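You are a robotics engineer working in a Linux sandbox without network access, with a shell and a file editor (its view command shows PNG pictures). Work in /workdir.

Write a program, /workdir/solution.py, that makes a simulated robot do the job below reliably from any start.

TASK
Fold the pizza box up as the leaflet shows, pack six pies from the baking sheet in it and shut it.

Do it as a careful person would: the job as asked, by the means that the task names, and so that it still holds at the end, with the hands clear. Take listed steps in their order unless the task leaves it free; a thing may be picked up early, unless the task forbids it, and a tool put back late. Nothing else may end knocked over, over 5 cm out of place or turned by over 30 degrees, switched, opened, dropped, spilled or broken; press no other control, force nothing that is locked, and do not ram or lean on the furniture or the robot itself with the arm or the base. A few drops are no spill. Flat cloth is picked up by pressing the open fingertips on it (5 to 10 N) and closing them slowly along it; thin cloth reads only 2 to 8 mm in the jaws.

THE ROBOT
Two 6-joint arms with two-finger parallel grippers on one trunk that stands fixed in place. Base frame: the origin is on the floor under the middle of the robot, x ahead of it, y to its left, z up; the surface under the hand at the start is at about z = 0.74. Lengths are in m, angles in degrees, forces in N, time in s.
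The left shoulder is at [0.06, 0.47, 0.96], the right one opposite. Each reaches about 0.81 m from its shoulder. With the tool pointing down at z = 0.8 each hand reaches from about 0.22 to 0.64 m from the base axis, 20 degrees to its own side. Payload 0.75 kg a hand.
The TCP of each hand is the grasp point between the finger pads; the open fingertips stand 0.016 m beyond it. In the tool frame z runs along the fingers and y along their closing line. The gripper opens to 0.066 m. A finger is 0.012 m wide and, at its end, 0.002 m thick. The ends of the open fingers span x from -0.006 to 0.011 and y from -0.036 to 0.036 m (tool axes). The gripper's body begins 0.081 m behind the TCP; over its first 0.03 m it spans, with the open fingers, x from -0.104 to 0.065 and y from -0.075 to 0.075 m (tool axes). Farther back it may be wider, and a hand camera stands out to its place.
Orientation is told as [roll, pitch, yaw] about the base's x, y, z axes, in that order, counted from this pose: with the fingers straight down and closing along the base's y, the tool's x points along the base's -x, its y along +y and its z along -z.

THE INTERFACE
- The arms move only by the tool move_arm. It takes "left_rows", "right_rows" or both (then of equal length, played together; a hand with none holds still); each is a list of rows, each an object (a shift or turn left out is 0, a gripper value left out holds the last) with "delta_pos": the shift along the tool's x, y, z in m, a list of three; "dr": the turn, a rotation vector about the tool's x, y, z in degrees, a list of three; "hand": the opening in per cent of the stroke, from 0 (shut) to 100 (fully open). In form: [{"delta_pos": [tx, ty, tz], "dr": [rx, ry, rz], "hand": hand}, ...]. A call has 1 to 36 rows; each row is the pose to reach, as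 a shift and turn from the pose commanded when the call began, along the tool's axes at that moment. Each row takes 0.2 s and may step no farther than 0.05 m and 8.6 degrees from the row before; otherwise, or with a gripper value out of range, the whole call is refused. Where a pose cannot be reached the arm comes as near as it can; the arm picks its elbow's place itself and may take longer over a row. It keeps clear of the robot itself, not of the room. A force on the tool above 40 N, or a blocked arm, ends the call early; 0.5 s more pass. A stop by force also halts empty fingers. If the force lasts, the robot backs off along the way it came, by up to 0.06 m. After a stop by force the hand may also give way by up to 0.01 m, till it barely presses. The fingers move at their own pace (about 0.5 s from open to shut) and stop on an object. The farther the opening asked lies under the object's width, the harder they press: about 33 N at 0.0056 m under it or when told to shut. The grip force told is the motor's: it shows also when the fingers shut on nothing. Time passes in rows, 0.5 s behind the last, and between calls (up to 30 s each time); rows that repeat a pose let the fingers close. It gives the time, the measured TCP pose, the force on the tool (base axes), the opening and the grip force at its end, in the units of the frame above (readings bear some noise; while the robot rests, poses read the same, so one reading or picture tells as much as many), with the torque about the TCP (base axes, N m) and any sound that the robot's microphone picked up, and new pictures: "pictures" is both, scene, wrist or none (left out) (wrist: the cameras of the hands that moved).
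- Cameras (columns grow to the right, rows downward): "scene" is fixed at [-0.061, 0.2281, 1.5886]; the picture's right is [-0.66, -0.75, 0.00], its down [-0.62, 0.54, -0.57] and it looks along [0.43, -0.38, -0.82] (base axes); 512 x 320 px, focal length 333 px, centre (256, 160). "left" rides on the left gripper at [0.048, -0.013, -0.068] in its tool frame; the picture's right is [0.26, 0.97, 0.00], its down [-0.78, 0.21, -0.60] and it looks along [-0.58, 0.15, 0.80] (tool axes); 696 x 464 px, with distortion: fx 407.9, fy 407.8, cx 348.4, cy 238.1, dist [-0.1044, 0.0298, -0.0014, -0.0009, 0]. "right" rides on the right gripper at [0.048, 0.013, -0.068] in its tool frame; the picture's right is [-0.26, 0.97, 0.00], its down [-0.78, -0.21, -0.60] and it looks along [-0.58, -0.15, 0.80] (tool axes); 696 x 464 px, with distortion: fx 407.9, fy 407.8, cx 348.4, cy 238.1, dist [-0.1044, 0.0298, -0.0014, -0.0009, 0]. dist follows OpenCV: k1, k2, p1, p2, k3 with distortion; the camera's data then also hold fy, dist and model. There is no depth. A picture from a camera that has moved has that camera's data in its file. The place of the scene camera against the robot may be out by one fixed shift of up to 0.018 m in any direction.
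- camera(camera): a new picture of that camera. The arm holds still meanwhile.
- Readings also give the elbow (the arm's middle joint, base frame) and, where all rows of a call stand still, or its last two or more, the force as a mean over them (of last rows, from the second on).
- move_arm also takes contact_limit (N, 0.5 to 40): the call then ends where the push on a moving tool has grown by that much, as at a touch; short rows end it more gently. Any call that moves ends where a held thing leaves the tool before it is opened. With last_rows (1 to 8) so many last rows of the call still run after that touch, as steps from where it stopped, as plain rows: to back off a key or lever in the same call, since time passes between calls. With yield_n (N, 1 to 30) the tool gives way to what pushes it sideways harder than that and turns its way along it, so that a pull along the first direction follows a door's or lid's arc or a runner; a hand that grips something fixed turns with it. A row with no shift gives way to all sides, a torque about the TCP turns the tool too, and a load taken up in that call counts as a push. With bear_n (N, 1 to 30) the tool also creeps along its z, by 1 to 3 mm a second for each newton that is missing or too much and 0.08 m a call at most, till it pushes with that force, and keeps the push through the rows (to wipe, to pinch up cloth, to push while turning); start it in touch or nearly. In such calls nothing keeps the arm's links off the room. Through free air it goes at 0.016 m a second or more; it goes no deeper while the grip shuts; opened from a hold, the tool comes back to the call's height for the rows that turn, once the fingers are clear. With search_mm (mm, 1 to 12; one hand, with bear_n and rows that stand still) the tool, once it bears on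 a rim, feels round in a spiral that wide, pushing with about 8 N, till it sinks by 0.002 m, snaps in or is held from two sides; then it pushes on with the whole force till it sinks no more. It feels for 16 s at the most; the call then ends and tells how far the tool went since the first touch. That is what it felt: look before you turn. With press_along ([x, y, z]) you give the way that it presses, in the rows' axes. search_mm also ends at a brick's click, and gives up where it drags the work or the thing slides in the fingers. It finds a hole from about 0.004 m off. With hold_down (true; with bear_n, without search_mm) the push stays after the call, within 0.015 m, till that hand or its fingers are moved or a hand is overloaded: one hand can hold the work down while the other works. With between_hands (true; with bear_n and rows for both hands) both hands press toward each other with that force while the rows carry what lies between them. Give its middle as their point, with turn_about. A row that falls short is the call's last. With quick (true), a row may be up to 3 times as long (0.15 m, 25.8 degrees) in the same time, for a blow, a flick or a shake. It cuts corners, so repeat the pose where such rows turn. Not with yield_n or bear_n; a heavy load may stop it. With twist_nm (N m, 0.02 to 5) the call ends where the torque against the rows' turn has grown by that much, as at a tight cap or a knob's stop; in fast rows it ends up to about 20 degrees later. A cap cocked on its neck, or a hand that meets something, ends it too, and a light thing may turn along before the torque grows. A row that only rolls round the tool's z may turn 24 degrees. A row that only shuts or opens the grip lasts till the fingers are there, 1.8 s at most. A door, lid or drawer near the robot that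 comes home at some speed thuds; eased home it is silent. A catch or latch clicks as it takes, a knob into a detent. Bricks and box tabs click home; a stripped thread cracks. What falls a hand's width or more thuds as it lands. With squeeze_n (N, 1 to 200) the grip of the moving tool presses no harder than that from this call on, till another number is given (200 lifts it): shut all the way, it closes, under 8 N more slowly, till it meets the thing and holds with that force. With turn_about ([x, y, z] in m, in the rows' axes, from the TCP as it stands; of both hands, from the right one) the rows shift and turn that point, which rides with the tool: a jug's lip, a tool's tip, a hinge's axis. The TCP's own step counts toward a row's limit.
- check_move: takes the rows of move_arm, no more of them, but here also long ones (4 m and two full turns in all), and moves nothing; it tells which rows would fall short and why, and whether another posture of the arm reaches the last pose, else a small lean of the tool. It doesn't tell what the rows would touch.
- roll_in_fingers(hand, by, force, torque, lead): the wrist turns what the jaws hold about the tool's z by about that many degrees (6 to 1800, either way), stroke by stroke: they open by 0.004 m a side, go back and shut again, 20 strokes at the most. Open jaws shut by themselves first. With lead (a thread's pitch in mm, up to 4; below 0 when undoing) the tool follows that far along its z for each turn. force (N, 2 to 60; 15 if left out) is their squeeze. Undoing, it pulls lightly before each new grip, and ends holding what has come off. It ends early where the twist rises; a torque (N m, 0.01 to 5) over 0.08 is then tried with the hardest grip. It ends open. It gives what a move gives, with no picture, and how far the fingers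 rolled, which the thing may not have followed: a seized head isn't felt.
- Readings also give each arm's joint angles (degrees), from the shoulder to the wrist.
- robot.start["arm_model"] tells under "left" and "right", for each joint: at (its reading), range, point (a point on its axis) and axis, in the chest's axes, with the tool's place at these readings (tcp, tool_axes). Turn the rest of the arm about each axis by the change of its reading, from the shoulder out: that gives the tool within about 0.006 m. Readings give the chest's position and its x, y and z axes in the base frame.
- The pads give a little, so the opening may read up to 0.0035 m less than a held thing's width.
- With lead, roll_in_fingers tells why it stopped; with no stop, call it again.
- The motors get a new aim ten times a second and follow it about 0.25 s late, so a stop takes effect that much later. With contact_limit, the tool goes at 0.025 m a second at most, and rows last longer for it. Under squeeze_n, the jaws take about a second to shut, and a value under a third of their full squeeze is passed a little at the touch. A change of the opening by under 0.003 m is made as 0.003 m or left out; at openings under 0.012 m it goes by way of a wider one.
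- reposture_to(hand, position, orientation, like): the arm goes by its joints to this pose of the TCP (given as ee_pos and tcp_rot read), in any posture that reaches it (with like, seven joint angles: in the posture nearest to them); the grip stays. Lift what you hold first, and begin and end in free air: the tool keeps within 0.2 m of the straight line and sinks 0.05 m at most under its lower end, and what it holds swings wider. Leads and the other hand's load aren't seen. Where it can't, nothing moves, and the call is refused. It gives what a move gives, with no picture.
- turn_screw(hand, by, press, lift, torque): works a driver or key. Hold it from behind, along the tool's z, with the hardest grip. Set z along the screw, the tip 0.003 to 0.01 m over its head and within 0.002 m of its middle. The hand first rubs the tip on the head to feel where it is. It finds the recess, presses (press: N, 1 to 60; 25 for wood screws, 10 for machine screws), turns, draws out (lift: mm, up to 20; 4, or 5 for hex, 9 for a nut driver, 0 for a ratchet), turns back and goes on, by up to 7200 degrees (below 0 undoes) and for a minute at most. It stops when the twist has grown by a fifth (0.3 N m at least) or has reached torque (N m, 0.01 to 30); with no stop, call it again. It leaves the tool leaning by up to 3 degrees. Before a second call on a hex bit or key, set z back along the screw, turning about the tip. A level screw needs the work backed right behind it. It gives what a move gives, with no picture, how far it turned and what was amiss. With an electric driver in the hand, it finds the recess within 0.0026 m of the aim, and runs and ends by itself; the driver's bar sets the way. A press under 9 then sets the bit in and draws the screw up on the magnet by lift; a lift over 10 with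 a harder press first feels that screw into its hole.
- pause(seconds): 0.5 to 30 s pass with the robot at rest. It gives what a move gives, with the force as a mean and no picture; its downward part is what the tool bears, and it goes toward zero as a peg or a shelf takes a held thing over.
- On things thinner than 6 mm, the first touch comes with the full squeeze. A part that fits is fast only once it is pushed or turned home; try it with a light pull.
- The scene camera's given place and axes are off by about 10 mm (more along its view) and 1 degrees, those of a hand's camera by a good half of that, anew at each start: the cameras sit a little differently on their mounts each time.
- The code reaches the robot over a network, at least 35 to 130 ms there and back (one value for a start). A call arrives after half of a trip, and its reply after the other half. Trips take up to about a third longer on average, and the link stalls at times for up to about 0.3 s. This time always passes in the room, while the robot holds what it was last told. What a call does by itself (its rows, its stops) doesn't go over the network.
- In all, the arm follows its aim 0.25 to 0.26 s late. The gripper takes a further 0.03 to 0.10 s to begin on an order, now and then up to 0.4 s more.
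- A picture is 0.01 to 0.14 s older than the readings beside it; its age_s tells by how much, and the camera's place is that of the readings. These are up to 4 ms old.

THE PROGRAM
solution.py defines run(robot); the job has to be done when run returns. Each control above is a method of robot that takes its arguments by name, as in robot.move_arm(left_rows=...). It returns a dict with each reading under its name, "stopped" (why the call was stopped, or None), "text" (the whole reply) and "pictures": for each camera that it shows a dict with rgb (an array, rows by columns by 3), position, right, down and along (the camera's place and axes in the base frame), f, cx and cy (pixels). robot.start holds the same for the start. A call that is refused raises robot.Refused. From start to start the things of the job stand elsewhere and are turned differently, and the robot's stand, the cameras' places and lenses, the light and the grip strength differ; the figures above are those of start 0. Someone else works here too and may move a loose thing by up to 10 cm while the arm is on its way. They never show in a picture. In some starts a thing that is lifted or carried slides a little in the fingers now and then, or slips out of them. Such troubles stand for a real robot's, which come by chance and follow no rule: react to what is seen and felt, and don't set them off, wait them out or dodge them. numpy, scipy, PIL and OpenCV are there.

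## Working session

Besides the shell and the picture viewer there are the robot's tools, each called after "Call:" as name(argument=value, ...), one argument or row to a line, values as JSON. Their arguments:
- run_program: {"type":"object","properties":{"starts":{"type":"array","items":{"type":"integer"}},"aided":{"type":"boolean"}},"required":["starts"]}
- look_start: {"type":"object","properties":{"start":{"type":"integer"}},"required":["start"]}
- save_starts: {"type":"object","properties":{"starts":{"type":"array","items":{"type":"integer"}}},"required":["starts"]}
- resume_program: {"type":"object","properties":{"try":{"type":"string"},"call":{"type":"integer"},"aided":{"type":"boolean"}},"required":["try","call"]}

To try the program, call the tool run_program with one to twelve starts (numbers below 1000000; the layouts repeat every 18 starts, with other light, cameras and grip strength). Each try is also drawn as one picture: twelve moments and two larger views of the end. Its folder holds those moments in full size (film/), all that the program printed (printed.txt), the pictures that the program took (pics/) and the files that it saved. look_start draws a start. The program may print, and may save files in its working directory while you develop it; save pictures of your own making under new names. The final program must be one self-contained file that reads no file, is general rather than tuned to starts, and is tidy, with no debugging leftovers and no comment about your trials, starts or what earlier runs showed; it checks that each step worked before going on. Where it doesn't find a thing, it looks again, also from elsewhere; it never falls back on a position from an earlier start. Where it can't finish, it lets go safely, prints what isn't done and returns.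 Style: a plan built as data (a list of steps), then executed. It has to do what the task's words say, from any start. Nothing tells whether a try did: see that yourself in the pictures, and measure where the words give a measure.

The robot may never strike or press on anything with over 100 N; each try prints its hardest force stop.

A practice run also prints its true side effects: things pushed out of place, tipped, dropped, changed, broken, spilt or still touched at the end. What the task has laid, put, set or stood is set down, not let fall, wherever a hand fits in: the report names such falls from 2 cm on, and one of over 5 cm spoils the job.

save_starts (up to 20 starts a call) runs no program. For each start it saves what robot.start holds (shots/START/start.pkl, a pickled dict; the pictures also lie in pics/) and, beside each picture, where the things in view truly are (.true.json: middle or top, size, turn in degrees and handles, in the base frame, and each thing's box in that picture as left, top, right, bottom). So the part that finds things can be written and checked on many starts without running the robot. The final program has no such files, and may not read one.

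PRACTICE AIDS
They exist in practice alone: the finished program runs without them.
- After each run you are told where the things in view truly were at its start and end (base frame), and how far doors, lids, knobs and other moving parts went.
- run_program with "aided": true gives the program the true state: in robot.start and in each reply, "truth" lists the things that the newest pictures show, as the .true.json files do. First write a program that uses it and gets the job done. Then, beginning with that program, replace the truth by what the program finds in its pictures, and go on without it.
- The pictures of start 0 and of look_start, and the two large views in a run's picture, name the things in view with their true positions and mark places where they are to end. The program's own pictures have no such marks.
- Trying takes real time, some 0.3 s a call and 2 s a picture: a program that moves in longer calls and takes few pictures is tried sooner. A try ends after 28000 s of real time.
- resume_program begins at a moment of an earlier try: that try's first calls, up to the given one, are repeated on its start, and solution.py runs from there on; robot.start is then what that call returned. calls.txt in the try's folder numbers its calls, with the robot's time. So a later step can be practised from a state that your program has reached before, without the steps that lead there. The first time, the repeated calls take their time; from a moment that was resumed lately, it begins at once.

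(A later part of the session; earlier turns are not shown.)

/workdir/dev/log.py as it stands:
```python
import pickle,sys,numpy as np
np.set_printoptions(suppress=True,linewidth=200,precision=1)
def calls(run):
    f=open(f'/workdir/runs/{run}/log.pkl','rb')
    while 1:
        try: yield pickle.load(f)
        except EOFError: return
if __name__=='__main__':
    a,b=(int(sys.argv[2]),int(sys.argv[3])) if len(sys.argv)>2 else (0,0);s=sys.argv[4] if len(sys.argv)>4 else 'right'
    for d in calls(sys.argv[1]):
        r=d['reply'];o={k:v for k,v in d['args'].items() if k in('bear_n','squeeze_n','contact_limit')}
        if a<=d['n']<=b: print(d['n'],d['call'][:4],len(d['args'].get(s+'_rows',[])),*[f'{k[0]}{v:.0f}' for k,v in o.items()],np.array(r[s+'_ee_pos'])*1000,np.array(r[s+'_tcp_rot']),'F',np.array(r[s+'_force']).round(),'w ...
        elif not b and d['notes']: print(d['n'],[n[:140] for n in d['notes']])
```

```bash
cd /workdir && sed -n 270,345p src/d_job.py; cat src/z_dev.py; cat dev/st.py
```

```text
            arm.travel([self.gripping('far side', spot, lift) for lift in (60, 0)], 44)
            arm.nudge([(shift(), 0)] * 4, squeeze_n=200)
            arm.travel([box_pose(goal) @ inv(box_pose(self.box)) @ arm.pose], step=15, angle=3)
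            self.box = goal
            arm.nudge([(shift(), 30)] * 3)
            arm.rise(70)
        raise Trouble('the box does not move to its place')

    def reach_far_side(self):
        """Slide the flat blank nearer under two fingertips if its far side is hard to reach."""
        arm = self.right
        for _ in range(3):
            q = arm.posture(self.over('far side', 125)[0])
            if q is not None and q[2] > 48:
                return
            spot = self.level() @ hand_at(-30, -70, 0, 90)
            way = np.array([min(420 - self.box['x'], 0), min(-260 - self.box['y'], 0), 0])
            arm.swing(shift(z=90) @ spot)
            arm.travel([shift(z=height) @ spot for height in (40, 6)], STROKE, step=12)
            arm.press(14)
            arm.bear(14, [(shift(*way * t), None) for t in ramp(30)])
            arm.ease([(shift(z=12 * t), None) for t in ramp(3)])
            arm.rise(90)
            self.find_box({})
        raise Trouble('the blank does not slide into reach')

    def free_near_side(self):
        """Draw the blank out from the robot's body if the hand has no room at its near side."""
        if self.crease('near side', CREASES['near side'][0])[0, 3] < 290:
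            self.move_box(392, -320, -6)

    def fold_ear(self, name, sweep):
        """Hold the base down with one fingertip, and sweep the ear in with the other finger."""
        arm, (x, y), path, back, due = self.right, *SWEEPS[sweep]
        sx, sy = np.sign(PANELS[name].middle[:2])
        self.overview(sy)
        for _ in range(3):
            C = self.level() @ shift(x * sx - 1.5, y * sy) @ turn(Z, 90 * sy - path[0][0] * sx * sy)
            arm.travel([astride(C, -sy, 0, height, 4) for height in (110, 55, 22)], STROKE)
            arm.settle(astride(C, -sy, 0, 6, 4), STROKE, step=8)
            arm.press(19)
            show(self, name, 'press')     # DEV
            for (before, _), (after, width) in zip(path + back, path[1:] + back):
                arm.pivot(19, -sy, sx * sy * Z, before - after, width)
                show(self, name, 'turn')     # DEV
                if (after, width) == path[-1]:
                    arm.read(self.robot.pause(seconds=10))
            inward = self.level()[:3, :3] @ [-sx * max(x - 68, 0), -3 * sy, 0]     # clear of the side, which would cling
            arm.ease([(shift(z=12 * t), None) for t in ramp(3)] + [(shift(*12 * Z + inward * t), None) for t in ramp(3)])
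            arm.rise(100)
            self.box[name] = due
            self.overview(sy, {name: 8})
            if self.box[name] > due - 15:
                return
        raise Trouble(f'the {name} does not stay in')

    def roll_over(self):
        """Draw the front wall upright by its inner wall, and press that over the ears."""
        self.inspect('front')
        arm, C, sign = self.right, self.crease('front'), self.over('front', 0)[1]

        def stop(out, high, width, force, slide):
            return astride(C, sign, slide - out, high, 0, width), width, -force * Z

        out, high = self.profile('front', 'lip', 30)
        before = np.array([out + 4, high + 8, 60, 0, 0])
        arm.travel([stop(*before + [8, 40, 0, 0, 0])[0]], 60)
        arm.settle(stop(*before)[0])
        for after in np.array(ROLL):
            arm.follow([stop(*before + (after - before) * t) for t in ramp(8)], step=5, squeeze_n=200)
            show(self, 'front', 'roll')     # DEV
            before = after

    def lock_front(self):
        """Pinch the inner wall against the front wall, and rock the hand till the tabs have clicked into their slots."""
        arm, C = self.right, self.crease('front')


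# ---- development only
import pickle, time
np.set_printoptions(suppress=True,linewidth=200,precision=1)
NAMES={'left side':'far side','right side':'near side','left front ear':'far front ear','right front ear':'near front ear','left back ear':'far back ear','right back ear':'near back ear','front wall':'front','wall top':'top','inner wall':'lip','back wall':'back','lid':'lid','lid flap':'flap','left lid wing':'far wing','right lid wing':'near wing'}
def truth(r):
    o={}
    for t in r.get('truth',[]):
        if t['name']=='pizza box': o.update(x=t['centre'][0]*1000,y=t['centre'][1]*1000,z=t['centre'][2]*1000-1.5,yaw=t['yaw']%360-180,tilt=t['tilt'])
        elif 'now' in t: o[NAMES[t['name'][10:]]]=t['now']
    return o
SHOTS=[]
_shoot=Arm.shoot
def _logged(s,*a):
    shot=_shoot(s,*a)
    pickle.dump(dict(reply=s.reply,side=s.side,offsets=s.offsets,mount=s.mount,white=s.white,box=dict(JOB[0].box) if JOB and JOB[0].box else None),open('shot%03d.pkl'%len(SHOTS),'wb'));SHOTS.append(0)
    return shot
Arm.shoot=_logged
import builtins
def print(*a,**k):
    with open('out.txt','a') as o: builtins.print(*a,file=o,**k)
JOB=[];VERBOSE=0;QUIET=0;WATCH=[]
def report(job,view,box,share,hinges):
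    t=truth(view.arm.reply)
    d=np.array([box[k]-t[k] for k in('x','y','z','yaw')]) if 'x' in t else ''
    if not QUIET or share<.5: print(f" look{len(SHOTS)-1} sh{share:.2f} ov{view.overlap(box):.2f} at {box['x']:.0f},{box['y']:.0f},{box['yaw']:.0f} err{d}",*[f"{k}={box[k]:.0f}/{t.get(k)}" for k in hinges])
def show(job,name,tag,A=None):
    A=A or job.right;t=truth(A.reply);b=dict(job.box,**{k:t[k] for k in('x','y','yaw') if k in t})
    keep=job.box;job.box=b;C=job.crease(name);job.box=keep
    T=inv(C)@A.pose;a,o=sorted((carry(inv(C),A.finger(s)) for s in(1,-1)),key=lambda p:p[0])
    print(f"   {tag} in {a[0]:.0f},{a[2]:.1f} out {o[0]:.0f},{o[2]:.1f} l{np.degrees(np.arctan2(T[0,2],-T[2,2])):.0f} F{A.force[0]:.0f},{A.force[1]:.0f},{A.force[2]:.0f} w{A.width:.0f} g{A.grip:.0f} d{b['x']-keep['x']:.0f},{b['y']-keep['y']:.0f},{t.get('yaw',0)-keep['yaw']:.0f} {'t%.0f '%t['tilt'] if t.get('tilt') else ''}a{t.get(name)}",*[f"{k}={t.get(k)}" for k in WATCH],(A.reply['stopped'] or '')[30:60])
class Counted:
    def __init__(s,robot,n): s.robot,s.n,s.start,s.Refused=robot,n,robot.start,robot.Refused
    def __getattr__(s,k):
        def f(**a):
            s.n+=1;r=getattr(s.robot,k)(**a)
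            known=('t:','left_','right_','chest','stops so far','left joints allow','right joints allow')
            notes=[l for l in r['text'].split('\n') if l and not l.startswith(known)]
            with open('log.pkl','ab') as o: pickle.dump(dict(n=s.n,call=k,args=a,notes=notes,reply={k:v for k,v in r.items() if k not in('pictures',)},cmd={A.side:A.command for A in (JOB[0].left,JOB[0].right)} if JOB else None),o)
            if notes and VERBOSE and notes!=['taken']: print('   #',s.n,' | '.join(notes)[:VERBOSE])
            return r
        return f
def play(robot,plan,state=None):
    d=pickle.load(open(state,'rb')) if state else {'n':0}
    if state:
        robot.start.setdefault('arm_model',d['start']['arm_model']);robot.start['pictures']=d['start']['pictures']
    R=Counted(robot,d['n']);job=Job(R);JOB.append(job)
    if state:
        job.__dict__.update(d['job'])
        for A in (job.left,job.right): A.__dict__.update(d[A.side])
    for step,*args in plan:
        print('==',step if isinstance(step,str) else step.__name__,*args,'@',R.n,time.strftime('%H:%M'))
        f=getattr(job,step) if isinstance(step,str) else lambda *a:step(job,*a)
        try: f(*args)
        except Trouble as e: print('TROUBLE',e);builtins.print('TROUBLE',e,R.n);break
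        pickle.dump(dict(n=R.n,start=d.get('start',robot.start),job={k:v for k,v in job.__dict__.items() if k not in('robot','left','right')},
            **{A.side:{k:v for k,v in A.__dict__.items() if k!='robot'} for A in(job.left,job.right)}),open(f'state{R.n}.pkl','wb'))
    print('== end @',R.n)
def watch(job,*a): WATCH[:]=a

def known(job,*names):
    """take the box from the truth"""
    job.right.shoot(job.right.width);t=truth(job.right.reply)
    job.box.update({k:t[k] for k in ('yaw',)+names if k in t},x=t['x']+1.5,y=t['y']+3)
    print('   known',{k:round(v) for k,v in t.items()})
def lidshow(job,tag,A=None):
    A=A or job.right;t=truth(job.robot.camera(camera='scene'));t.update(truth(A.reply))
    print('  ',tag,'tip',carry(inv(job.level()),A.pose[:3,3]).round(),'F',A.force.round(),f'w{A.width:.0f}',*[f'{k}={t[k]:.0f}' for k in('x','y','yaw','tilt','back','lid','flap','far wing','near wing') if k in t],(A.reply['stopped'] or '')[30:60])
def pieshow(job,A,pies):
    T=np.array([t['centre'] for t in A.reply.get('truth',[]) if t['name']=='pie']).reshape(-1,3)*1000
    if isinstance(pies,str):
        p=A.pose[:3,3];d=(T[norm(T-p,axis=1).argmin()]-p).round(1) if len(T) else ''
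        print('   ',pies,A.side,p.round(),f'w{A.width:.1f} g{A.grip:.1f}',d,(A.reply['stopped'] or '')[30:60])
    else: print('    pies',*[(str((p-T[norm(T[:,:2]-p,axis=1).argmin(),:2]).round()) if len(T) else str(p.round())) for p in pies])
# truth at the end of each plan step / per call: st.py RUN a b
from lib import *
from log import calls
import re
run=sys.argv[1];txt=open(f'/workdir/runs/{run}/out.txt').read()
marks={m[1]:int(m[2]) for m in re.finditer(r'== (.*) @ (\d+)',txt)}
a,b=(int(x) if x.isdigit() else [v for k,v in marks.items() if k.startswith(x)][0] for x in sys.argv[2:4])
A=Arm(Fake(pickle.load(open(f'/workdir/shots/{int(run.split("start")[1])%18}/start.pkl','rb'))),'right')
A.offsets=pickle.load(open(sorted(glob.glob(f'/workdir/runs/{run}/state*.pkl'))[0],'rb'))['right']['offsets'];t={};last=''
print(run,a,b)
for d in calls(run):
    t.update(truth(d['reply']))
    if a<d['n']<=b and 'right_ee_pos' in d['reply']:
        A.read(d['reply']);B=inv(shift(t['x'],t['y'],740)@turn(Z,t['yaw']));i,o=sorted((carry(B,A.finger(s)) for s in(1,-1)),key=lambda p:p[1])
        s=f"in{i[1]-106.6:.0f},{i[2]:.0f} out{o[1]-106.6:.0f},{o[2]:.0f} z{A.force[2]:.0f} g{A.grip:.0f} y{t['y']:.0f} {'T%.0f '%t['tilt'] if t['tilt']>1 else ''}W{t['front']:.0f}/{t['top']:.0f}/{t['lip']:.0f} E{t['far front ear']:.0f},{t['near front ear']:.0f} S{t['far side']:.0f},{t['near side']:.0f}"
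        print(d['n'],s,*[n[17:50] if n.startswith('stop') else n[:20] for n in d['notes'] if n!='taken'])
```

```bash
cd /workdir && sed -n 1,110p src/b_box.py
```

```text
# ------------------------------------------------------------------ the box
# Box frame: on the table under the middle of the base, x to the far side, y to the front.

def mirrored(half):
    return half + [(-x, y) for x, y in half[::-1]]


def box_panels():
    """name: (parent, way outward, distance of the crease, outline in the flat blank)"""
    panels = {
        'base': (None, Y, 0, mirrored([(101.6, 106.6), (101.6, -106.6)])),
        'front': ('base', Y, 106.6, mirrored([(102, 157.7), (102, 106.6)])),
        'top': ('front', Y, 157.7, mirrored([(98, 164.6), (98, 157.7)])),
        'lip': ('top', Y, 164.6, mirrored([(95, 212), (98, 164.6)])),
        'back': ('base', -Y, 106.6, mirrored([(102, -106.6), (102, -157.3)])),
        'lid': ('back', -Y, 157.3, mirrored([(97, -157.3), (97, -360.2)])),
        'flap': ('lid', -Y, 360.2, mirrored([(92, -360.2), (81, -402.5)]))}
    side = [(101.6, 103.3), (152.5, 103.3), (152.5, -103.3), (101.6, -103.3)]
    ear = [(104.5, 161), (141.5, 161), (150.8, 141), (150.8, 103.3), (104.5, 103.3)]
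    wing = [(97, -164), (115, -174), (129, -190), (140.5, -211), (140.5, -337.5), (97, -352.5)]
    for name, s in (('far', 1), ('near', -1)):
        panels[name + ' side'] = ('base', s * X, 101.6, np.array(side) * [s, 1])
        panels[name + ' front ear'] = (name + ' side', Y, 103.3, np.array(ear) * [s, 1])
        panels[name + ' back ear'] = (name + ' side', -Y, 103.3, np.array(ear) * [s, -1])
        panels[name + ' wing'] = ('lid', s * X, 97, np.array(wing) * [s, 1])
    return panels


class Panel:
    """A stiff piece of the card, with points along its cut edges and along its crease."""

    def __init__(self, parent, out, at, outline):
        self.parent, self.out, self.at, self.axis = parent, out, at, np.cross(out, Z)
        corners = np.c_[outline, np.zeros(len(outline))]
        self.corners, self.length = corners, (corners @ out).max() - at
        ends = np.roll(corners, -1, 0)
        self.normals = unit(np.cross(ends - corners, Z))
        self.normals *= np.sign(((corners - corners.mean(0)) * self.normals).sum(1))[:, None]
        crease = (corners @ self.axis)[abs(corners @ out - at) < .1] if parent else [0]
        self.middle = out * at + self.axis * np.mean(crease)
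        spots = np.arange(min(crease) + 8, max(crease) - 7, 11)[:, None] * self.axis + out * at
        self.marks = spots + 1.5 * Z if self.length > 10 else []
        rim = [(a + (b - a) * t, n) for a, b, n in zip(corners, ends, self.normals)
               for t in np.linspace(0, 1, int(norm(b - a) / 7) + 1)[1:-1]]
        self.rim, self.outward = np.array(rim).transpose(1, 0, 2)

    def holds(self, points, margin=0.):
        return ((points @ self.normals.T - (self.corners * self.normals).sum(1)) < margin).all(-1)


PANELS = {name: Panel(*data) for name, data in box_panels().items()}
PANELS['base'].marks = np.array([(s * x, 99.8, .5) for s in (1, -1) for x in range(43, 70, 6)])     # the slots
RIM, BACKED, MARK, FOLD = range(4)      # a cut edge against the room, one against card, a dark line, an inner corner
PLACE = ['x', 'y', 'z', 'roll', 'pitch', 'yaw']
for _name, _panel in PANELS.items():
    _joined = np.any([other.holds(_panel.rim + .5 * _panel.outward) for other in PANELS.values()], 0)
    _panel.rim, _panel.outward = _panel.rim[~_joined], _panel.outward[~_joined]


def flat_box(x, y, yaw, z=740.):
    return dict(dict.fromkeys(PLACE + list(PANELS)[1:], 0.), x=x, y=y, z=z, yaw=yaw)


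def box_pose(box):
    return pose(rot(Z, box['yaw']) @ rot(Y, box['pitch']) @ rot(X, box['roll']), (box['x'], box['y'], box['z']))


def frames(box):
    """For each panel the map from the flat blank (z from the card's middle) to the room."""
    result = {'base': box_pose(box) @ shift(z=1.5)}
    for name, panel in PANELS.items():
        if panel.parent:
            R, point = rot(panel.axis, box[name]), panel.out * panel.at
            result[name] = result[panel.parent] @ pose(R, point - R @ point)
    return result


# ------------------------------------------------------------------ seeing

PIE_RADIUS, PIE_TOP = 24.5, 23.     # the top's height is counted from the table


def sample(image, pixels, order=1, outside=0.):
    return map_coordinates(image, [pixels[..., 1], pixels[..., 0]], order=order, cval=outside)


def finger_corners(width, height):
    """Corners of the two fingers, so far above their tips, in the hand's frame."""
    xs, ys = (-5 - .338 * height, 4.9 + .208 * height), (.09 * height, 1.9 + .426 * height)
    return np.array([[(x, s * (width / 2 + y), -height) for x in xs for y in ys] for s in (1, -1)])


def clipped(polygon, near=25.):
    """What lies in front of the camera of a polygon in its frame."""
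    if polygon[:, 2].min() > near:
        return polygon
    result = []
    for a, b in zip(polygon, np.roll(polygon, -1, 0)):
        if a[2] > near:
            result.append(a)
        if (a[2] > near) != (b[2] > near):
            result.append(a + (b - a) * (near - a[2]) / (b[2] - a[2]))
    return np.array(result)


class View:
    """A hand camera's picture without distortion, sorted into card, pie, background and hidden."""

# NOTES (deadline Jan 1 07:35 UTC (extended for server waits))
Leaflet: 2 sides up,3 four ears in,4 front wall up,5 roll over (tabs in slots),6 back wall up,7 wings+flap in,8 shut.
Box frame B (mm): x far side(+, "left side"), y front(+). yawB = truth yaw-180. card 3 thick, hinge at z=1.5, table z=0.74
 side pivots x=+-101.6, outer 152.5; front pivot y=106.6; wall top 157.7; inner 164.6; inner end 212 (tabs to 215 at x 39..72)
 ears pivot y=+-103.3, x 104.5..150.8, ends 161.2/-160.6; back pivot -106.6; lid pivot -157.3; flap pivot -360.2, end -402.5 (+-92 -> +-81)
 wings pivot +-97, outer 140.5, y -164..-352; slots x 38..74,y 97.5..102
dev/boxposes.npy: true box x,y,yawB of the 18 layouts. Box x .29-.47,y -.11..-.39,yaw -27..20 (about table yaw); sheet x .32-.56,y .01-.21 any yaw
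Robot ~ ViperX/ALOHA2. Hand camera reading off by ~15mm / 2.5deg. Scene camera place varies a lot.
Arm FK at q=0 (right): waist z at (.06,-.47), shoulder z=.96 axis y, elbow +(.0595,0,.3) axis y, roll z, wrist pitch at +.3 (y), roll z, TCP +.2; tool axes = identity. left: mirrored (axes 0,3,5 negated)
Hand cam mount truly off by up to 13 mm (calibrate from fingertips in picture); joint offsets up to 5 deg; offsets-only model leaves ~1.2mm/0.2deg.
dev/flat.py: outline of blank + edge fit (works). runs/003_start{0,7,2}/log.pkl: calibration pictures (last 4: opening 75,50,25,0)
```

```bash
cd /workdir && sed -n 250,272p src/d_job.py; for s in 1 11; do echo "--- $s"; awk '/== raise_flap far side/,/== fold_ear far back/' runs/075_start$s/out.txt | cut -c1-130; done
```

```text
        out, self.box[name] = self.crease(name)[:3, 0], 94
        arm.swing(shift(*8 * out) @ self.gripping(name, spot, 90))
        arm.travel([shift(*8 * out) @ self.gripping(name, spot, lift) for lift in (70, 0)], 40)
        arm.travel([self.gripping(name, spot)] * 4, 0, squeeze_n=200)
        show(self, name, 'square')     # DEV
        arm.nudge([(shift(), 24)] * 3)
        arm.rise(70)
        self.box[name] = 88
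        show(self, name, 'free')     # DEV

    def move_box(self, x, y, yaw):
        """Take the box by its far side and set it at that place, unless it stands there."""
        arm, spot = self.right, (128, -40, 0)
        for _ in range(4):
            self.inspect('far side')
            goal = dict(self.box, x=x, y=y, yaw=yaw)
            far, turned = apart(box_pose(goal), box_pose(self.box))
            if far < 13 and turned < 3.5:
                return
            arm.swing(self.gripping('far side', spot, 90))
            arm.travel([self.gripping('far side', spot, lift) for lift in (60, 0)], 44)
            arm.nudge([(shift(), 0)] * 4, squeeze_n=200)
            arm.travel([box_pose(goal) @ inv(box_pose(self.box)) @ arm.pose], step=15, angle=3)
--- 1
== raise_flap far side 153 @ 29 16:22
 look13 sh0.73 ov0.91 at 405,-310,-13 err[ 7.1  7.1 -0.4  1.1] far side=0/0.0
   close in -7,2.4 out 57,0.1 l-2 F15,0,22 w63 g4 d-8,-6,-1 a0.1 
   roll in -6,4.0 out 33,43.5 l45 F9,-0,30 w56 g10 d-13,-5,-2 a58.4 
   free in -2,107.1 out 61,123.4 l14 F-1,-0,-3 w65 g0 d-16,-6,-1 a31.7 
 look14 sh0.78 ov0.89 at 394,-309,-13 err[5.4 6.5 0.6 0.9] far side=30/31.7
   close in -10,2.4 out 47,1.9 l-1 F13,0,23 w57 g6 d-6,-6,-1 a31.9 
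   roll in -10,3.9 out 14,29.9 l47 F8,0,30 w35 g0 d-7,-6,-1 a104.0 
   free in -6,106.1 out 55,122.8 l15 F1,-1,-4 w63 g0 d-10,-7,0 a60.7 
 look15 sh0.79 ov0.89 at 393,-310,-12 err[ 9.   5.9 -0.4  0.6] far side=63/60.7
   press in -32,2.8 out 34,4.7 l2 F4,0,22 w66 g0 d-10,-6,-1 a60.7 
   lean in -32,3.9 out 1,30.7 l39 F2,-2,33 w42 g0 d-11,-6,-1 a111.8 
   over in -32,3.7 out -10,20.6 l38 F10,0,19 w28 g0 d-14,-6,-1 a131.8 
   # 91 stopped in row 3 (right hand): the held thing left the tool; the comma
   over in -30,3.9 out -12,18.3 l39 F4,0,15 w23 g4 d-14,-6,-1 a137.2 
   # 94 stopped in row 2 (right hand): the held thing left the tool; the comma
   over in -27,4.8 out -11,17.3 l39 F4,-0,14 w20 g6 d-15,-6,-1 a138.2 
   back in -24,2.7 out 26,9.5 l8 F-12,-3,28 w51 g1 d-15,-6,-1 a79.7 
== free_near_side @ 101 16:25
== raise_flap near side 153 @ 101 16:25
 look16 sh0.56 ov0.98 at 385,-309,-13 err[ 6.1  6.9 -1.6  0.5] near side=0/0.0
   close in -15,2.8 out 47,0.6 l-2 F-4,-2,22 w62 g7 d-6,-7,-0 a0.0 
   roll in -3,4.2 out 29,39.6 l48 F-10,-1,24 w48 g8 d-3,-8,-1 a49.9 
   free in -7,108.6 out 56,124.3 l14 F-0,0,-4 w66 g0 d-2,-10,-1 a24.3 
 look17 sh0.56 ov0.97 at 390,-312,-13 err[ 6.5  7.  -1.3  1. ] near side=28/24.3
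   close in -16,3.1 out 41,2.4 l-1 F-5,-2,25 w57 g8 d-7,-7,-1 a24.4 
   roll in -4,4.1 out 22,35.8 l50 F-8,-1,26 w42 g10 d-4,-8,-1 a77.3 
   free in -9,108.4 out 55,125.2 l15 F-0,0,-4 w66 g0 d-4,-9,-1 a44.0 
 look18 sh0.64 ov0.97 at 392,-314,-14 err[ 6.2  7.1 -0.7  0.4] near side=44/44.0
   press in -28,2.8 out 37,5.1 l2 F-1,-1,21 w66 g0 d-6,-7,-0 a44.0 
   lean in -28,3.7 out -6,23.0 l42 F-4,-2,22 w29 g0 d-7,-6,-0 a114.3 
   over in -26,3.8 out -15,13.7 l42 F-11,-4,21 w15 g2 d-7,-6,-0 a133.6 
   over in -25,4.5 out -16,13.0 l42 F-12,-5,20 w13 g8 d-7,-6,-0 a136.6 
   back in -25,2.9 out 11,7.3 l7 F-2,2,15 w36 g0 d2,-6,-1 a81.8 
 look19 sh0.58 ov0.96 at 400,-313,-14 err[ 6.4  7.3 -1.2  0.8] near side=82/81.8
   press in -47,2.7 out 11,4.7 l2 F-2,-1,20 w59 g0 d-6,-7,-1 a81.8 
   lean in -47,3.6 out -11,35.5 l41 F-5,-1,23 w48 g0 d-6,-7,-1 a111.5 
   over in -45,3.7 out -20,26.4 l41 F-10,-3,20 w34 g0 d-6,-7,-1 a126.7 
   over in -43,4.4 out -26,20.1 l42 F-10,-4,19 w24 g7 d-6,-7,-1 a141.3 
   over in -42,4.6 out -27,18.9 l42 F-9,-3,19 w21 g9 d-6,-7,-1 a143.9 
   over in -42,4.8 out -28,18.1 l42 F-13,-4,20 w20 g9 d-6,-7,-1 a146.0 
   back in -42,2.7 out 12,9.6 l7 F-7,-0,23 w54 g0 d4,-8,-2 a89.8 
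== move_box 410 -320 3 @ 189 16:29
 look20 sh0.79 ov0.92 at 413,-316,-15 err[ 7.6  5.9 -1.2  0.6] far side=80/79.2
 look21 sh0.79 ov0.73 at 412,-317,1 err[ 7.1  6.7 -0.3  0.7] far side=80/79.7
== fold_ear far back ear in @ 199 16:29
--- 11
== raise_flap far side 153 @ 29 16:21
 look13 sh0.76 ov0.93 at 385,-355,-27 err[0.3 1.2 1.1 0.2] far side=0/0.0
   close in -14,1.3 out 50,-1.3 l-2 F12,-2,22 w64 g7 d-1,-1,-0 a0.0 
   roll in -13,1.5 out 27,15.7 l20 F-3,1,30 w42 g0 d-1,-1,-0 a5.4 
   free in -14,105.2 out 50,120.0 l13 F-0,1,-5 w66 g0 d2,-1,-0 a5.4 
 look14 sh0.76 ov0.93 at 388,-355,-27 err[ 0.6  1.1  1.1 -0.1] far side=2/5.4
   close in -14,1.1 out 50,-1.8 l-3 F10,-2,21 w64 g4 d-2,-1,0 a5.4 
   roll in 2,2.5 out 33,38.0 l48 F2,-5,28 w48 g11 d-10,3,-1 a52.3 
   # 73 stopped in row 2 (right hand): the force on the tool passed its limit 
   free in -6,101.5 out 57,114.3 l11 F0,-0,-5 w65 g0 d-13,3,-1 a27.6 
 look15 sh0.75 ov0.92 at 374,-352,-28 err[-1.1  0.2  1.6  0.5] far side=27/27.6
   close in -16,1.2 out 41,0.2 l-1 F10,-1,22 w56 g6 d1,-0,-0 a32.4 
   roll in -15,2.3 out 10,31.3 l49 F-2,-3,26 w38 g0 d1,-0,-0 a100.9 
   free in -20,103.0 out 44,118.5 l14 F-1,-0,-4 w66 g0 d3,-1,1 a58.7 
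 look16 sh0.87 ov0.94 at 379,-353,-26 err[2.2 0.1 0.3 0.7] far side=62/58.7
   press in -36,1.4 out 29,3.3 l2 F1,-1,19 w65 g0 d-2,-0,-1 a58.7 
   lean in -36,2.2 out -5,29.6 l41 F-6,-1,26 w42 g0 d-2,-0,-1 a112.8 
   over in -34,2.6 out -13,20.8 l41 F1,-5,22 w28 g0 d-2,1,-1 a128.0 
   # 112 stopped in row 4 (right hand): the held thing left the tool; the comma
   over in -29,2.7 out -15,15.3 l42 F2,-2,18 w19 g4 d-2,1,-1 a135.6 
   # 115 stopped in row 2 (right hand): the held thing left the tool; the comma
   over in -24,2.8 out -12,13.5 l42 F1,-3,17 w16 g5 d-3,1,-1 a135.4 
   # 118 stopped in row 2 (right hand): the held thing left the tool; the comma
   over in -20,2.9 out -10,11.6 l43 F4,-2,16 w13 g6 d-3,1,-1 a135.2 
   back in -19,1.4 out 27,9.0 l9 F-0,-3,27 w47 g0 d-5,1,-1 a79.4 
== free_near_side @ 125 16:25
== raise_flap near side 153 @ 125 16:25
 look17 sh0.54 ov0.96 at 373,-350,-27 err[ 1.1  2.   0.6 -0. ] near side=-1/0.0
   close in -12,1.2 out 50,-0.8 l-2 F-2,1,21 w62 g6 d-1,-2,0 a0.5 
   roll in -10,1.6 out 33,13.1 l15 F-3,-0,24 w44 g0 d-3,-1,0 a2.3 
   free in -6,103.1 out 59,118.7 l14 F-0,0,-5 w66 g0 d-3,-1,0 a2.3 
 look18 sh0.54 ov0.96 at 370,-349,-26 err[ 0.5  1.5 -0.6  0.5] near side=-0/2.3
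   close in -11,1.2 out 51,-1.1 l-2 F-3,-1,25 w62 g7 d-0,-2,-1 a2.3 
   roll in -7,1.8 out 33,16.7 l20 F-1,1,20 w43 g0 d-0,-2,-1 a8.6 
   free in -4,105.4 out 60,120.6 l13 F-1,0,-5 w66 g0 d-0,-2,-1 a8.6 
 look19 sh0.60 ov0.96 at 370,-350,-27 err[ 0.5  1.4 -1.   0.5] near side=10/8.6
   close in -12,1.4 out 51,1.2 l-0 F-4,-1,24 w62 g7 d-0,-1,-0 a8.7 
   roll in 1,3.8 out 30,39.5 l51 F-5,1,24 w46 g6 d4,-5,-0 a56.4 
   free in 1,105.1 out 64,120.4 l14 F1,0,-4 w65 g0 d4,-5,-1 a28.4 
 look20 sh0.59 ov0.96 at 375,-354,-27 err[1.2 1.2 0.7 0.9] near side=29/28.4
   close in -14,1.2 out 42,0.8 l-0 F-3,-1,19 w56 g5 d-1,-1,-1 a30.4 
   roll in -12,2.1 out 12,30.4 l50 F-1,-1,24 w37 g0 d-1,-1,-1 a101.4 
   free in -9,106.1 out 55,121.9 l14 F-0,-0,-5 w66 g0 d-3,-1,-1 a59.0 
 look21 sh0.58 ov0.96 at 371,-353,-28 err[-1.   2.1  1.2 -0.3] near side=61/59.0
   press in -34,1.2 out 30,3.4 l2 F-3,-1,21 w65 g0 d1,-2,0 a59.0 
   lean in -33,2.1 out -2,30.0 l42 F-3,-0,20 w42 g0 d1,-2,0 a109.6 
   over in -29,2.0 out -9,20.2 l42 F-8,-2,21 w27 g0 d1,-2,0 a122.9 
   # 228 stopped in row 5 (right hand): the held thing left the tool; the comma
   over in -22,2.3 out -11,12.9 l43 F-2,-0,20 w16 g0 d2,-2,0 a133.1 
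   over in -21,2.6 out -11,11.6 l43 F-4,0,19 w13 g7 d2,-2,0 a135.4 
   # 232 stopped in row 2 (right hand): the held thing left the tool; the comma
   over in -14,2.4 out -8,8.1 l43 F-2,0,18 w8 g4 d2,-2,0 a134.3 
   back in -13,1.3 out 32,8.3 l9 F-6,-0,23 w46 g0 d2,-2,0 a78.3 
== move_box 410 -320 3 @ 239 16:30
 look22 sh0.76 ov0.92 at 376,-357,-28 err[ 0.7  0.   0.5 -0.3] far side=80/79.0
 look23 sh0.82 ov0.96 at 410,-319,1 err[ 0.5  1.5  1.5 -0.1] far side=79/78.8
== fold_ear far back ear in @ 249 16:30
```

```bash
cd /workdir/dev && for s in 2 14 7 13; do python3 st.py 075_start$s roll_over lock_front; done
```

```text
075_start2 533 544
534 in11,119 out35,119 z-1 g0 y-346 W53/53/21 E86,89 S87,92
535 in-10,119 out56,118 z0 g0 y-346 W53/53/21 E86,89 S87,92
536 in19,123 out79,123 z-0 g0 y-346 W53/53/21 E86,89 S87,92
537 in11,85 out71,84 z3 g0 y-346 W53/53/21 E86,89 S87,92
538 in9,69 out69,70 z3 g0 y-346 W53/60/23 E85,89 S87,92
539 in-48,55 out12,55 z-1 g0 y-355 W61/67/25 E86,89 S87,92
540 in-49,51 out11,52 z9 g1 y-355 W59/82/26 E86,89 S87,92
541 in-38,46 out18,47 z19 g4 y-355 W49/91/22 E86,88 S89,92
542 in-0,24 out47,24 z5 g0 y-405 W20/64/25 E71,86 S86,91
543 in16,14 out52,14 z4 g1 y-418 W8/62/25 E69,82 S86,91
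544 in23,11 out50,11 z4 g0 y-417 W20/61/25 E69,81 S84,89
075_start14 472 484
473 in12,120 out36,120 z-0 g0 y-335 W52/61/1 E88,87 S92,90
474 in-9,120 out56,119 z1 g0 y-335 W52/61/1 E88,87 S92,90
475 in32,123 out91,123 z-0 g0 y-335 W52/61/1 E88,87 S92,90
476 in23,84 out83,84 z2 g0 y-335 W52/61/1 E88,87 S92,90
477 in23,85 out83,85 z-4 g0 y-335 W52/61/1 E88,87 S92,90
478 in8,69 out67,69 z3 g0 y-335 W55/81/1 E89,87 S92,90
479 in-46,56 out13,56 z-1 g0 y-349 W65/83/1 E89,88 S91,90
480 in-47,51 out13,51 z10 g0 y-349 W62/103/2 E88,88 S91,90
481 in-13,36 out42,36 z5 g1 y-381 W29/90/2 E84,84 S89,90
482 in-10,23 out38,23 z2 g0 y-390 W45/72/2 E84,85 S88,88
483 in-0,14 out36,14 z3 g0 y-395 W47/71/2 E84,85 S87,88
484 in9,10 out36,10 z5 g1 y-396 W46/71/2 E84,85 S87,88
075_start7 477 488
478 in-1,119 out23,119 z0 g0 y-301 W53/58/0 E86,87 S88,90
479 in-22,120 out44,119 z-1 g0 y-301 W53/58/0 E86,87 S88,90
480 in26,120 out86,120 z-0 g0 y-301 W53/58/0 E86,87 S88,90
481 in17,85 out77,85 z2 g0 y-301 W53/58/0 E86,87 S88,90
482 in-2,74 out58,75 z-2 g0 y-301 W58/74/1 E86,88 S87,90
483 in-47,59 out13,60 z-2 g0 y-324 W85/85/4 E90,89 S88,90
484 in-50,48 out10,48 z4 g0 y-325 W86/95/6 E91,90 S90,90
485 in-50,36 out7,36 z8 g0 y-324 W87/93/22 E89,89 S90,90
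486 in-49,25 out-2,25 z7 g2 y-322 W88/98/29 E90,90 S90,90
487 in-37,15 out-3,15 z0 g4 y-331 W89/97/50 E90,90 S90,90 (right hand): the held thing left
488 in-32,16 out-3,17 z0 g3 y-327 W89/97/55 E90,90 S90,90 (right hand): the held thing left
075_start13 633 647
634 in6,120 out30,120 z-0 g0 y-326 W51/63/-0 E82,85 S84,88
635 in-15,120 out51,119 z1 g0 y-326 W51/63/-0 E82,85 S84,88
636 in27,122 out87,122 z-1 g0 y-326 W51/63/-0 E82,85 S84,88
637 in19,84 out78,84 z2 g0 y-326 W51/63/-0 E82,85 S84,88
638 in17,83 out76,83 z-3 g0 y-326 W51/63/-0 E82,85 S84,88
639 in21,86 out81,87 z-3 g0 y-326 W51/63/-0 E82,85 S84,88
640 in20,84 out79,84 z-0 g0 y-326 W51/63/-0 E82,85 S84,88
641 in3,73 out63,74 z0 g0 y-326 W54/80/1 E83,86 S84,87
642 in-42,60 out17,60 z-2 g0 y-347 W83/88/3 E107,97 S86,87
643 in-46,52 out14,52 z6 g0 y-347 W86/94/4 E109,99 S91,90
644 in-46,49 out11,49 z24 g0 y-347 W86/90/12 E109,89 S92,90
645 in-46,47 out3,47 z6 g1 y-347 W86/81/25 E108,89 S92,90 (right hand): the force on the to
646 in-40,34 out-1,35 z29 g8 y-346 W91/38/89 E104,100 S92,89
647 in-31,21 out2,22 z-0 g0 y-353 W88/86/61 E90,90 S89,89 (right hand): the held thing left
```

```bash
cd /workdir && for s in 2 7 14 16; do echo "--- $s"; awk '/== raise_flap top/,/== square far/' runs/075_start$s/out.txt | grep -v "^   free\|^   close\|^   #" | cut -c1-100; done
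```

```text
--- 2
== raise_flap top 122 @ 374 16:37
 look42 sh0.57 ov0.98 at 408,-321,5 err[-4.3 -1.2  0.3 -0.4] top=0/-0.0
   roll in -2,3.0 out 33,42.7 l49 F1,0,27 w53 g6 d4,1,0 a31.0 
 look43 sh0.67 ov0.97 at 408,-322,5 err[-4.2 -2.7  1.4 -0.4] top=20/13.9
   roll in -11,2.6 out 16,36.8 l51 F-4,-4,30 w44 g0 d4,3,0 a48.8 
 look44 sh0.62 ov0.98 at 409,-322,4 err[-2.1 -4.  -1.1 -0.5] top=47/26.1
   press in -29,2.0 out 35,4.1 l2 F1,2,16 w64 g0 d2,4,1 a25.7 
   lean in -30,2.8 out -9,22.0 l43 F3,-3,23 w28 g0 d2,4,1 a81.6 
   over in -27,3.1 out -12,17.1 l43 F4,-2,22 w21 g2 d2,4,1 a90.6 
   over in -23,2.9 out -9,15.0 l43 F0,0,18 w18 g1 d2,3,1 a98.1 
   over in -22,3.1 out -10,13.9 l43 F3,2,17 w16 g4 d2,3,1 a102.4 
   back in -21,2.1 out 12,7.1 l8 F-5,2,21 w34 g0 d2,3,1 a60.9 
== raise_flap front 90 @ 447 16:40
 look45 sh0.64 ov0.98 at 410,-330,4 err[-2.2 -4.  -1.2  0.4] front=0/0.7
   roll in 2,4.6 out 48,27.9 l27 F-0,0,0 w51 g0 d2,-3,1 a9.5  the force on the tool passed 
 look46 sh0.79 ov0.98 at 409,-337,4 err[-1.6 -3.5 -2.1 -0.8] front=8/7.8
   roll in -3,2.1 out 28,41.3 l52 F3,2,27 w50 g10 d1,-1,1 a62.5 
 look47 sh0.68 ov0.98 at 406,-348,3 err[-3.2 -0.5 -0.7 -0.8] front=37/33.1
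   roll in -13,2.9 out 12,31.3 l48 F1,-3,25 w38 g2 d3,1,1 a95.6 
 look48 sh0.81 ov0.96 at 404,-346,3 err[-4.6  0.4  0.4 -0.4] front=58/54.6
== square far side @ 523 16:43
--- 7
== raise_flap top 122 @ 319 16:35
 look36 sh0.64 ov0.95 at 409,-309,4 err[-4.1 -4.4  1.9 -1.1] top=0/0.1
   roll in -7,2.0 out 28,43.8 l50 F-5,-2,24 w55 g4 d4,3,1 a42.9 
 look37 sh0.58 ov0.95 at 408,-312,3 err[-3.6 -4.6  1.3 -1.6] top=19/21.1
   roll in -13,2.2 out 18,41.7 l52 F-6,-3,23 w50 g4 d4,5,2 a70.8 
 look38 sh0.61 ov0.95 at 409,-314,3 err[-2.6 -6.2  0.2 -0.6] top=39/39.7
   roll in -17,2.0 out 6,27.1 l47 F-4,-6,22 w34 g0 d6,10,1 a97.8 
 look39 sh0.59 ov0.95 at 412,-307,3 err[-1.8 -5.9 -0.2 -0.7] top=58/56.6
   press in -25,1.5 out 38,4.0 l2 F2,3,14 w63 g0 d2,-5,1 a45.5 
   lean in -26,2.7 out 2,28.4 l43 F-5,-5,17 w38 g0 d3,-3,1 a99.2 
   over in -22,2.3 out -5,18.2 l43 F-7,-5,19 w23 g0 d3,-3,1 a110.7 
   over in -21,2.5 out -8,14.8 l43 F-6,-4,20 w18 g0 d3,-3,1 a114.7 
   back in -21,1.7 out 22,8.4 l9 F-2,2,22 w43 g0 d3,-3,1 a67.6 
== raise_flap front 90 @ 413 16:39
 look40 sh0.68 ov0.99 at 411,-320,3 err[-3.  -6.  -0.2 -1.1] front=1/0.0
   roll in -5,1.9 out 28,40.0 l49 F-8,-3,23 w50 g11 d3,6,1 a51.5 
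 look41 sh0.72 ov0.98 at 415,-318,3 err[-1.8 -6.4 -1.1 -0.9] front=25/26.1
   roll in -22,2.5 out 5,36.0 l52 F-8,-5,23 w43 g0 d4,8,1 a97.8 
 look42 sh0.85 ov0.98 at 417,-312,3 err[-2.3 -6.3 -1.  -0.8] front=52/54.8
== square far side @ 467 16:41
--- 14
== raise_flap top 122 @ 318 16:35
 look35 sh0.64 ov0.92 at 394,-316,5 err[-0.7  2.6  2.9  1.1] top=0/0.0
   roll in -7,3.5 out 32,46.6 l48 F0,3,30 w58 g6 d1,-4,-1 a44.2 
 look36 sh0.61 ov0.92 at 394,-318,5 err[-0.2  2.7  2.   0.9] top=20/21.9
   roll in -11,3.4 out 22,42.5 l50 F0,3,27 w51 g4 d0,-4,0 a73.4 
 look37 sh0.60 ov0.92 at 394,-323,5 err[1.  2.1 0.3 0.4] top=29/33.2
   roll in -13,3.7 out 13,34.4 l50 F-2,-2,28 w40 g0 d-2,-2,-0 a94.5 
 look38 sh0.66 ov0.91 at 394,-324,5 err[ 2.4  0.9 -1.   0.4] top=54/54.7
   press in -29,2.8 out 34,5.0 l2 F4,3,19 w64 g0 d-2,-1,-0 a54.7 
   lean in -30,3.6 out -5,25.3 l41 F-1,-2,26 w33 g0 d-2,-1,-0 a111.7 
   over in -27,3.9 out -10,18.5 l41 F2,4,20 w22 g0 d-2,-1,-0 a124.7 
   back in -27,3.0 out 13,8.5 l8 F-2,1,23 w40 g0 d-2,-1,-0 a80.6 
== raise_flap front 90 @ 409 16:39
 look39 sh0.71 ov0.92 at 392,-331,6 err[ 2.4  1.1 -1.   0.9] front=2/1.1
   roll in 2,3.4 out 36,40.1 l47 F2,5,27 w50 g12 d-2,-2,-1 a49.7 
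 look40 sh0.70 ov0.91 at 390,-335,6 err[ 2.5  1.  -1.1  1.7] front=28/25.5
   roll in -13,3.7 out 14,35.3 l50 F0,-0,29 w41 g0 d-3,-2,-2 a96.4 
 look41 sh0.86 ov0.91 at 386,-333,5 err[0.2 2.9 0.  0.8] front=56/53.2
== square far side @ 462 16:41
--- 16
== raise_flap top 122 @ 405 16:37
 look45 sh0.62 ov0.89 at 405,-320,4 err[0.4 1.1 0.9 0.1] top=1/0.0
   roll in -8,2.6 out 31,45.3 l47 F-1,5,28 w58 g6 d-0,-2,-0 a42.9 
 look46 sh0.56 ov0.89 at 405,-322,4 err[-0.3  1.5  0.1 -0.2] top=20/21.1
   roll in -12,3.3 out 21,41.9 l49 F-2,3,27 w51 g6 d0,-2,0 a72.4 
 look47 sh0.59 ov0.88 at 403,-322,3 err[-1.   1.9 -0.5 -1.1] top=39/41.3
   roll in -12,3.2 out 12,27.0 l44 F-4,0,28 w34 g0 d1,-2,1 a95.6 
 look48 sh0.60 ov0.88 at 405,-323,4 err[ 1.5  0.6 -1.4 -0.3] top=55/55.3
   press in -31,2.2 out 34,4.2 l2 F4,4,19 w65 g0 d-1,-1,0 a55.3 
   lean in -32,3.0 out -5,25.4 l40 F-1,2,21 w35 g0 d-1,-1,0 a110.1 
   over in -31,3.0 out -13,18.1 l40 F-1,1,23 w23 g0 d-1,-1,0 a126.0 
   back in -31,2.5 out 10,8.1 l8 F-5,-0,23 w41 g0 d-1,-1,0 a81.6 
== raise_flap front 90 @ 495 16:41
 look49 sh0.64 ov0.91 at 404,-329,4 err[ 1.  -0.2 -0.9 -0. ] front=0/0.8
   roll in 1,3.7 out 34,39.0 l47 F-2,4,28 w49 g12 d-1,-3,0 a48.1 
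 look50 sh0.66 ov0.89 at 404,-335,5 err[ 2.  -0.5 -0.9  0.1] front=26/24.3
   roll in -17,3.0 out 11,33.8 l49 F-4,-0,26 w41 g0 d-2,1,-0 a97.8 
 look51 sh0.84 ov0.91 at 403,-334,4 err[ 0.6 -0.2 -0.5 -0.5] front=56/56.2
== square far side @ 548 16:43
```

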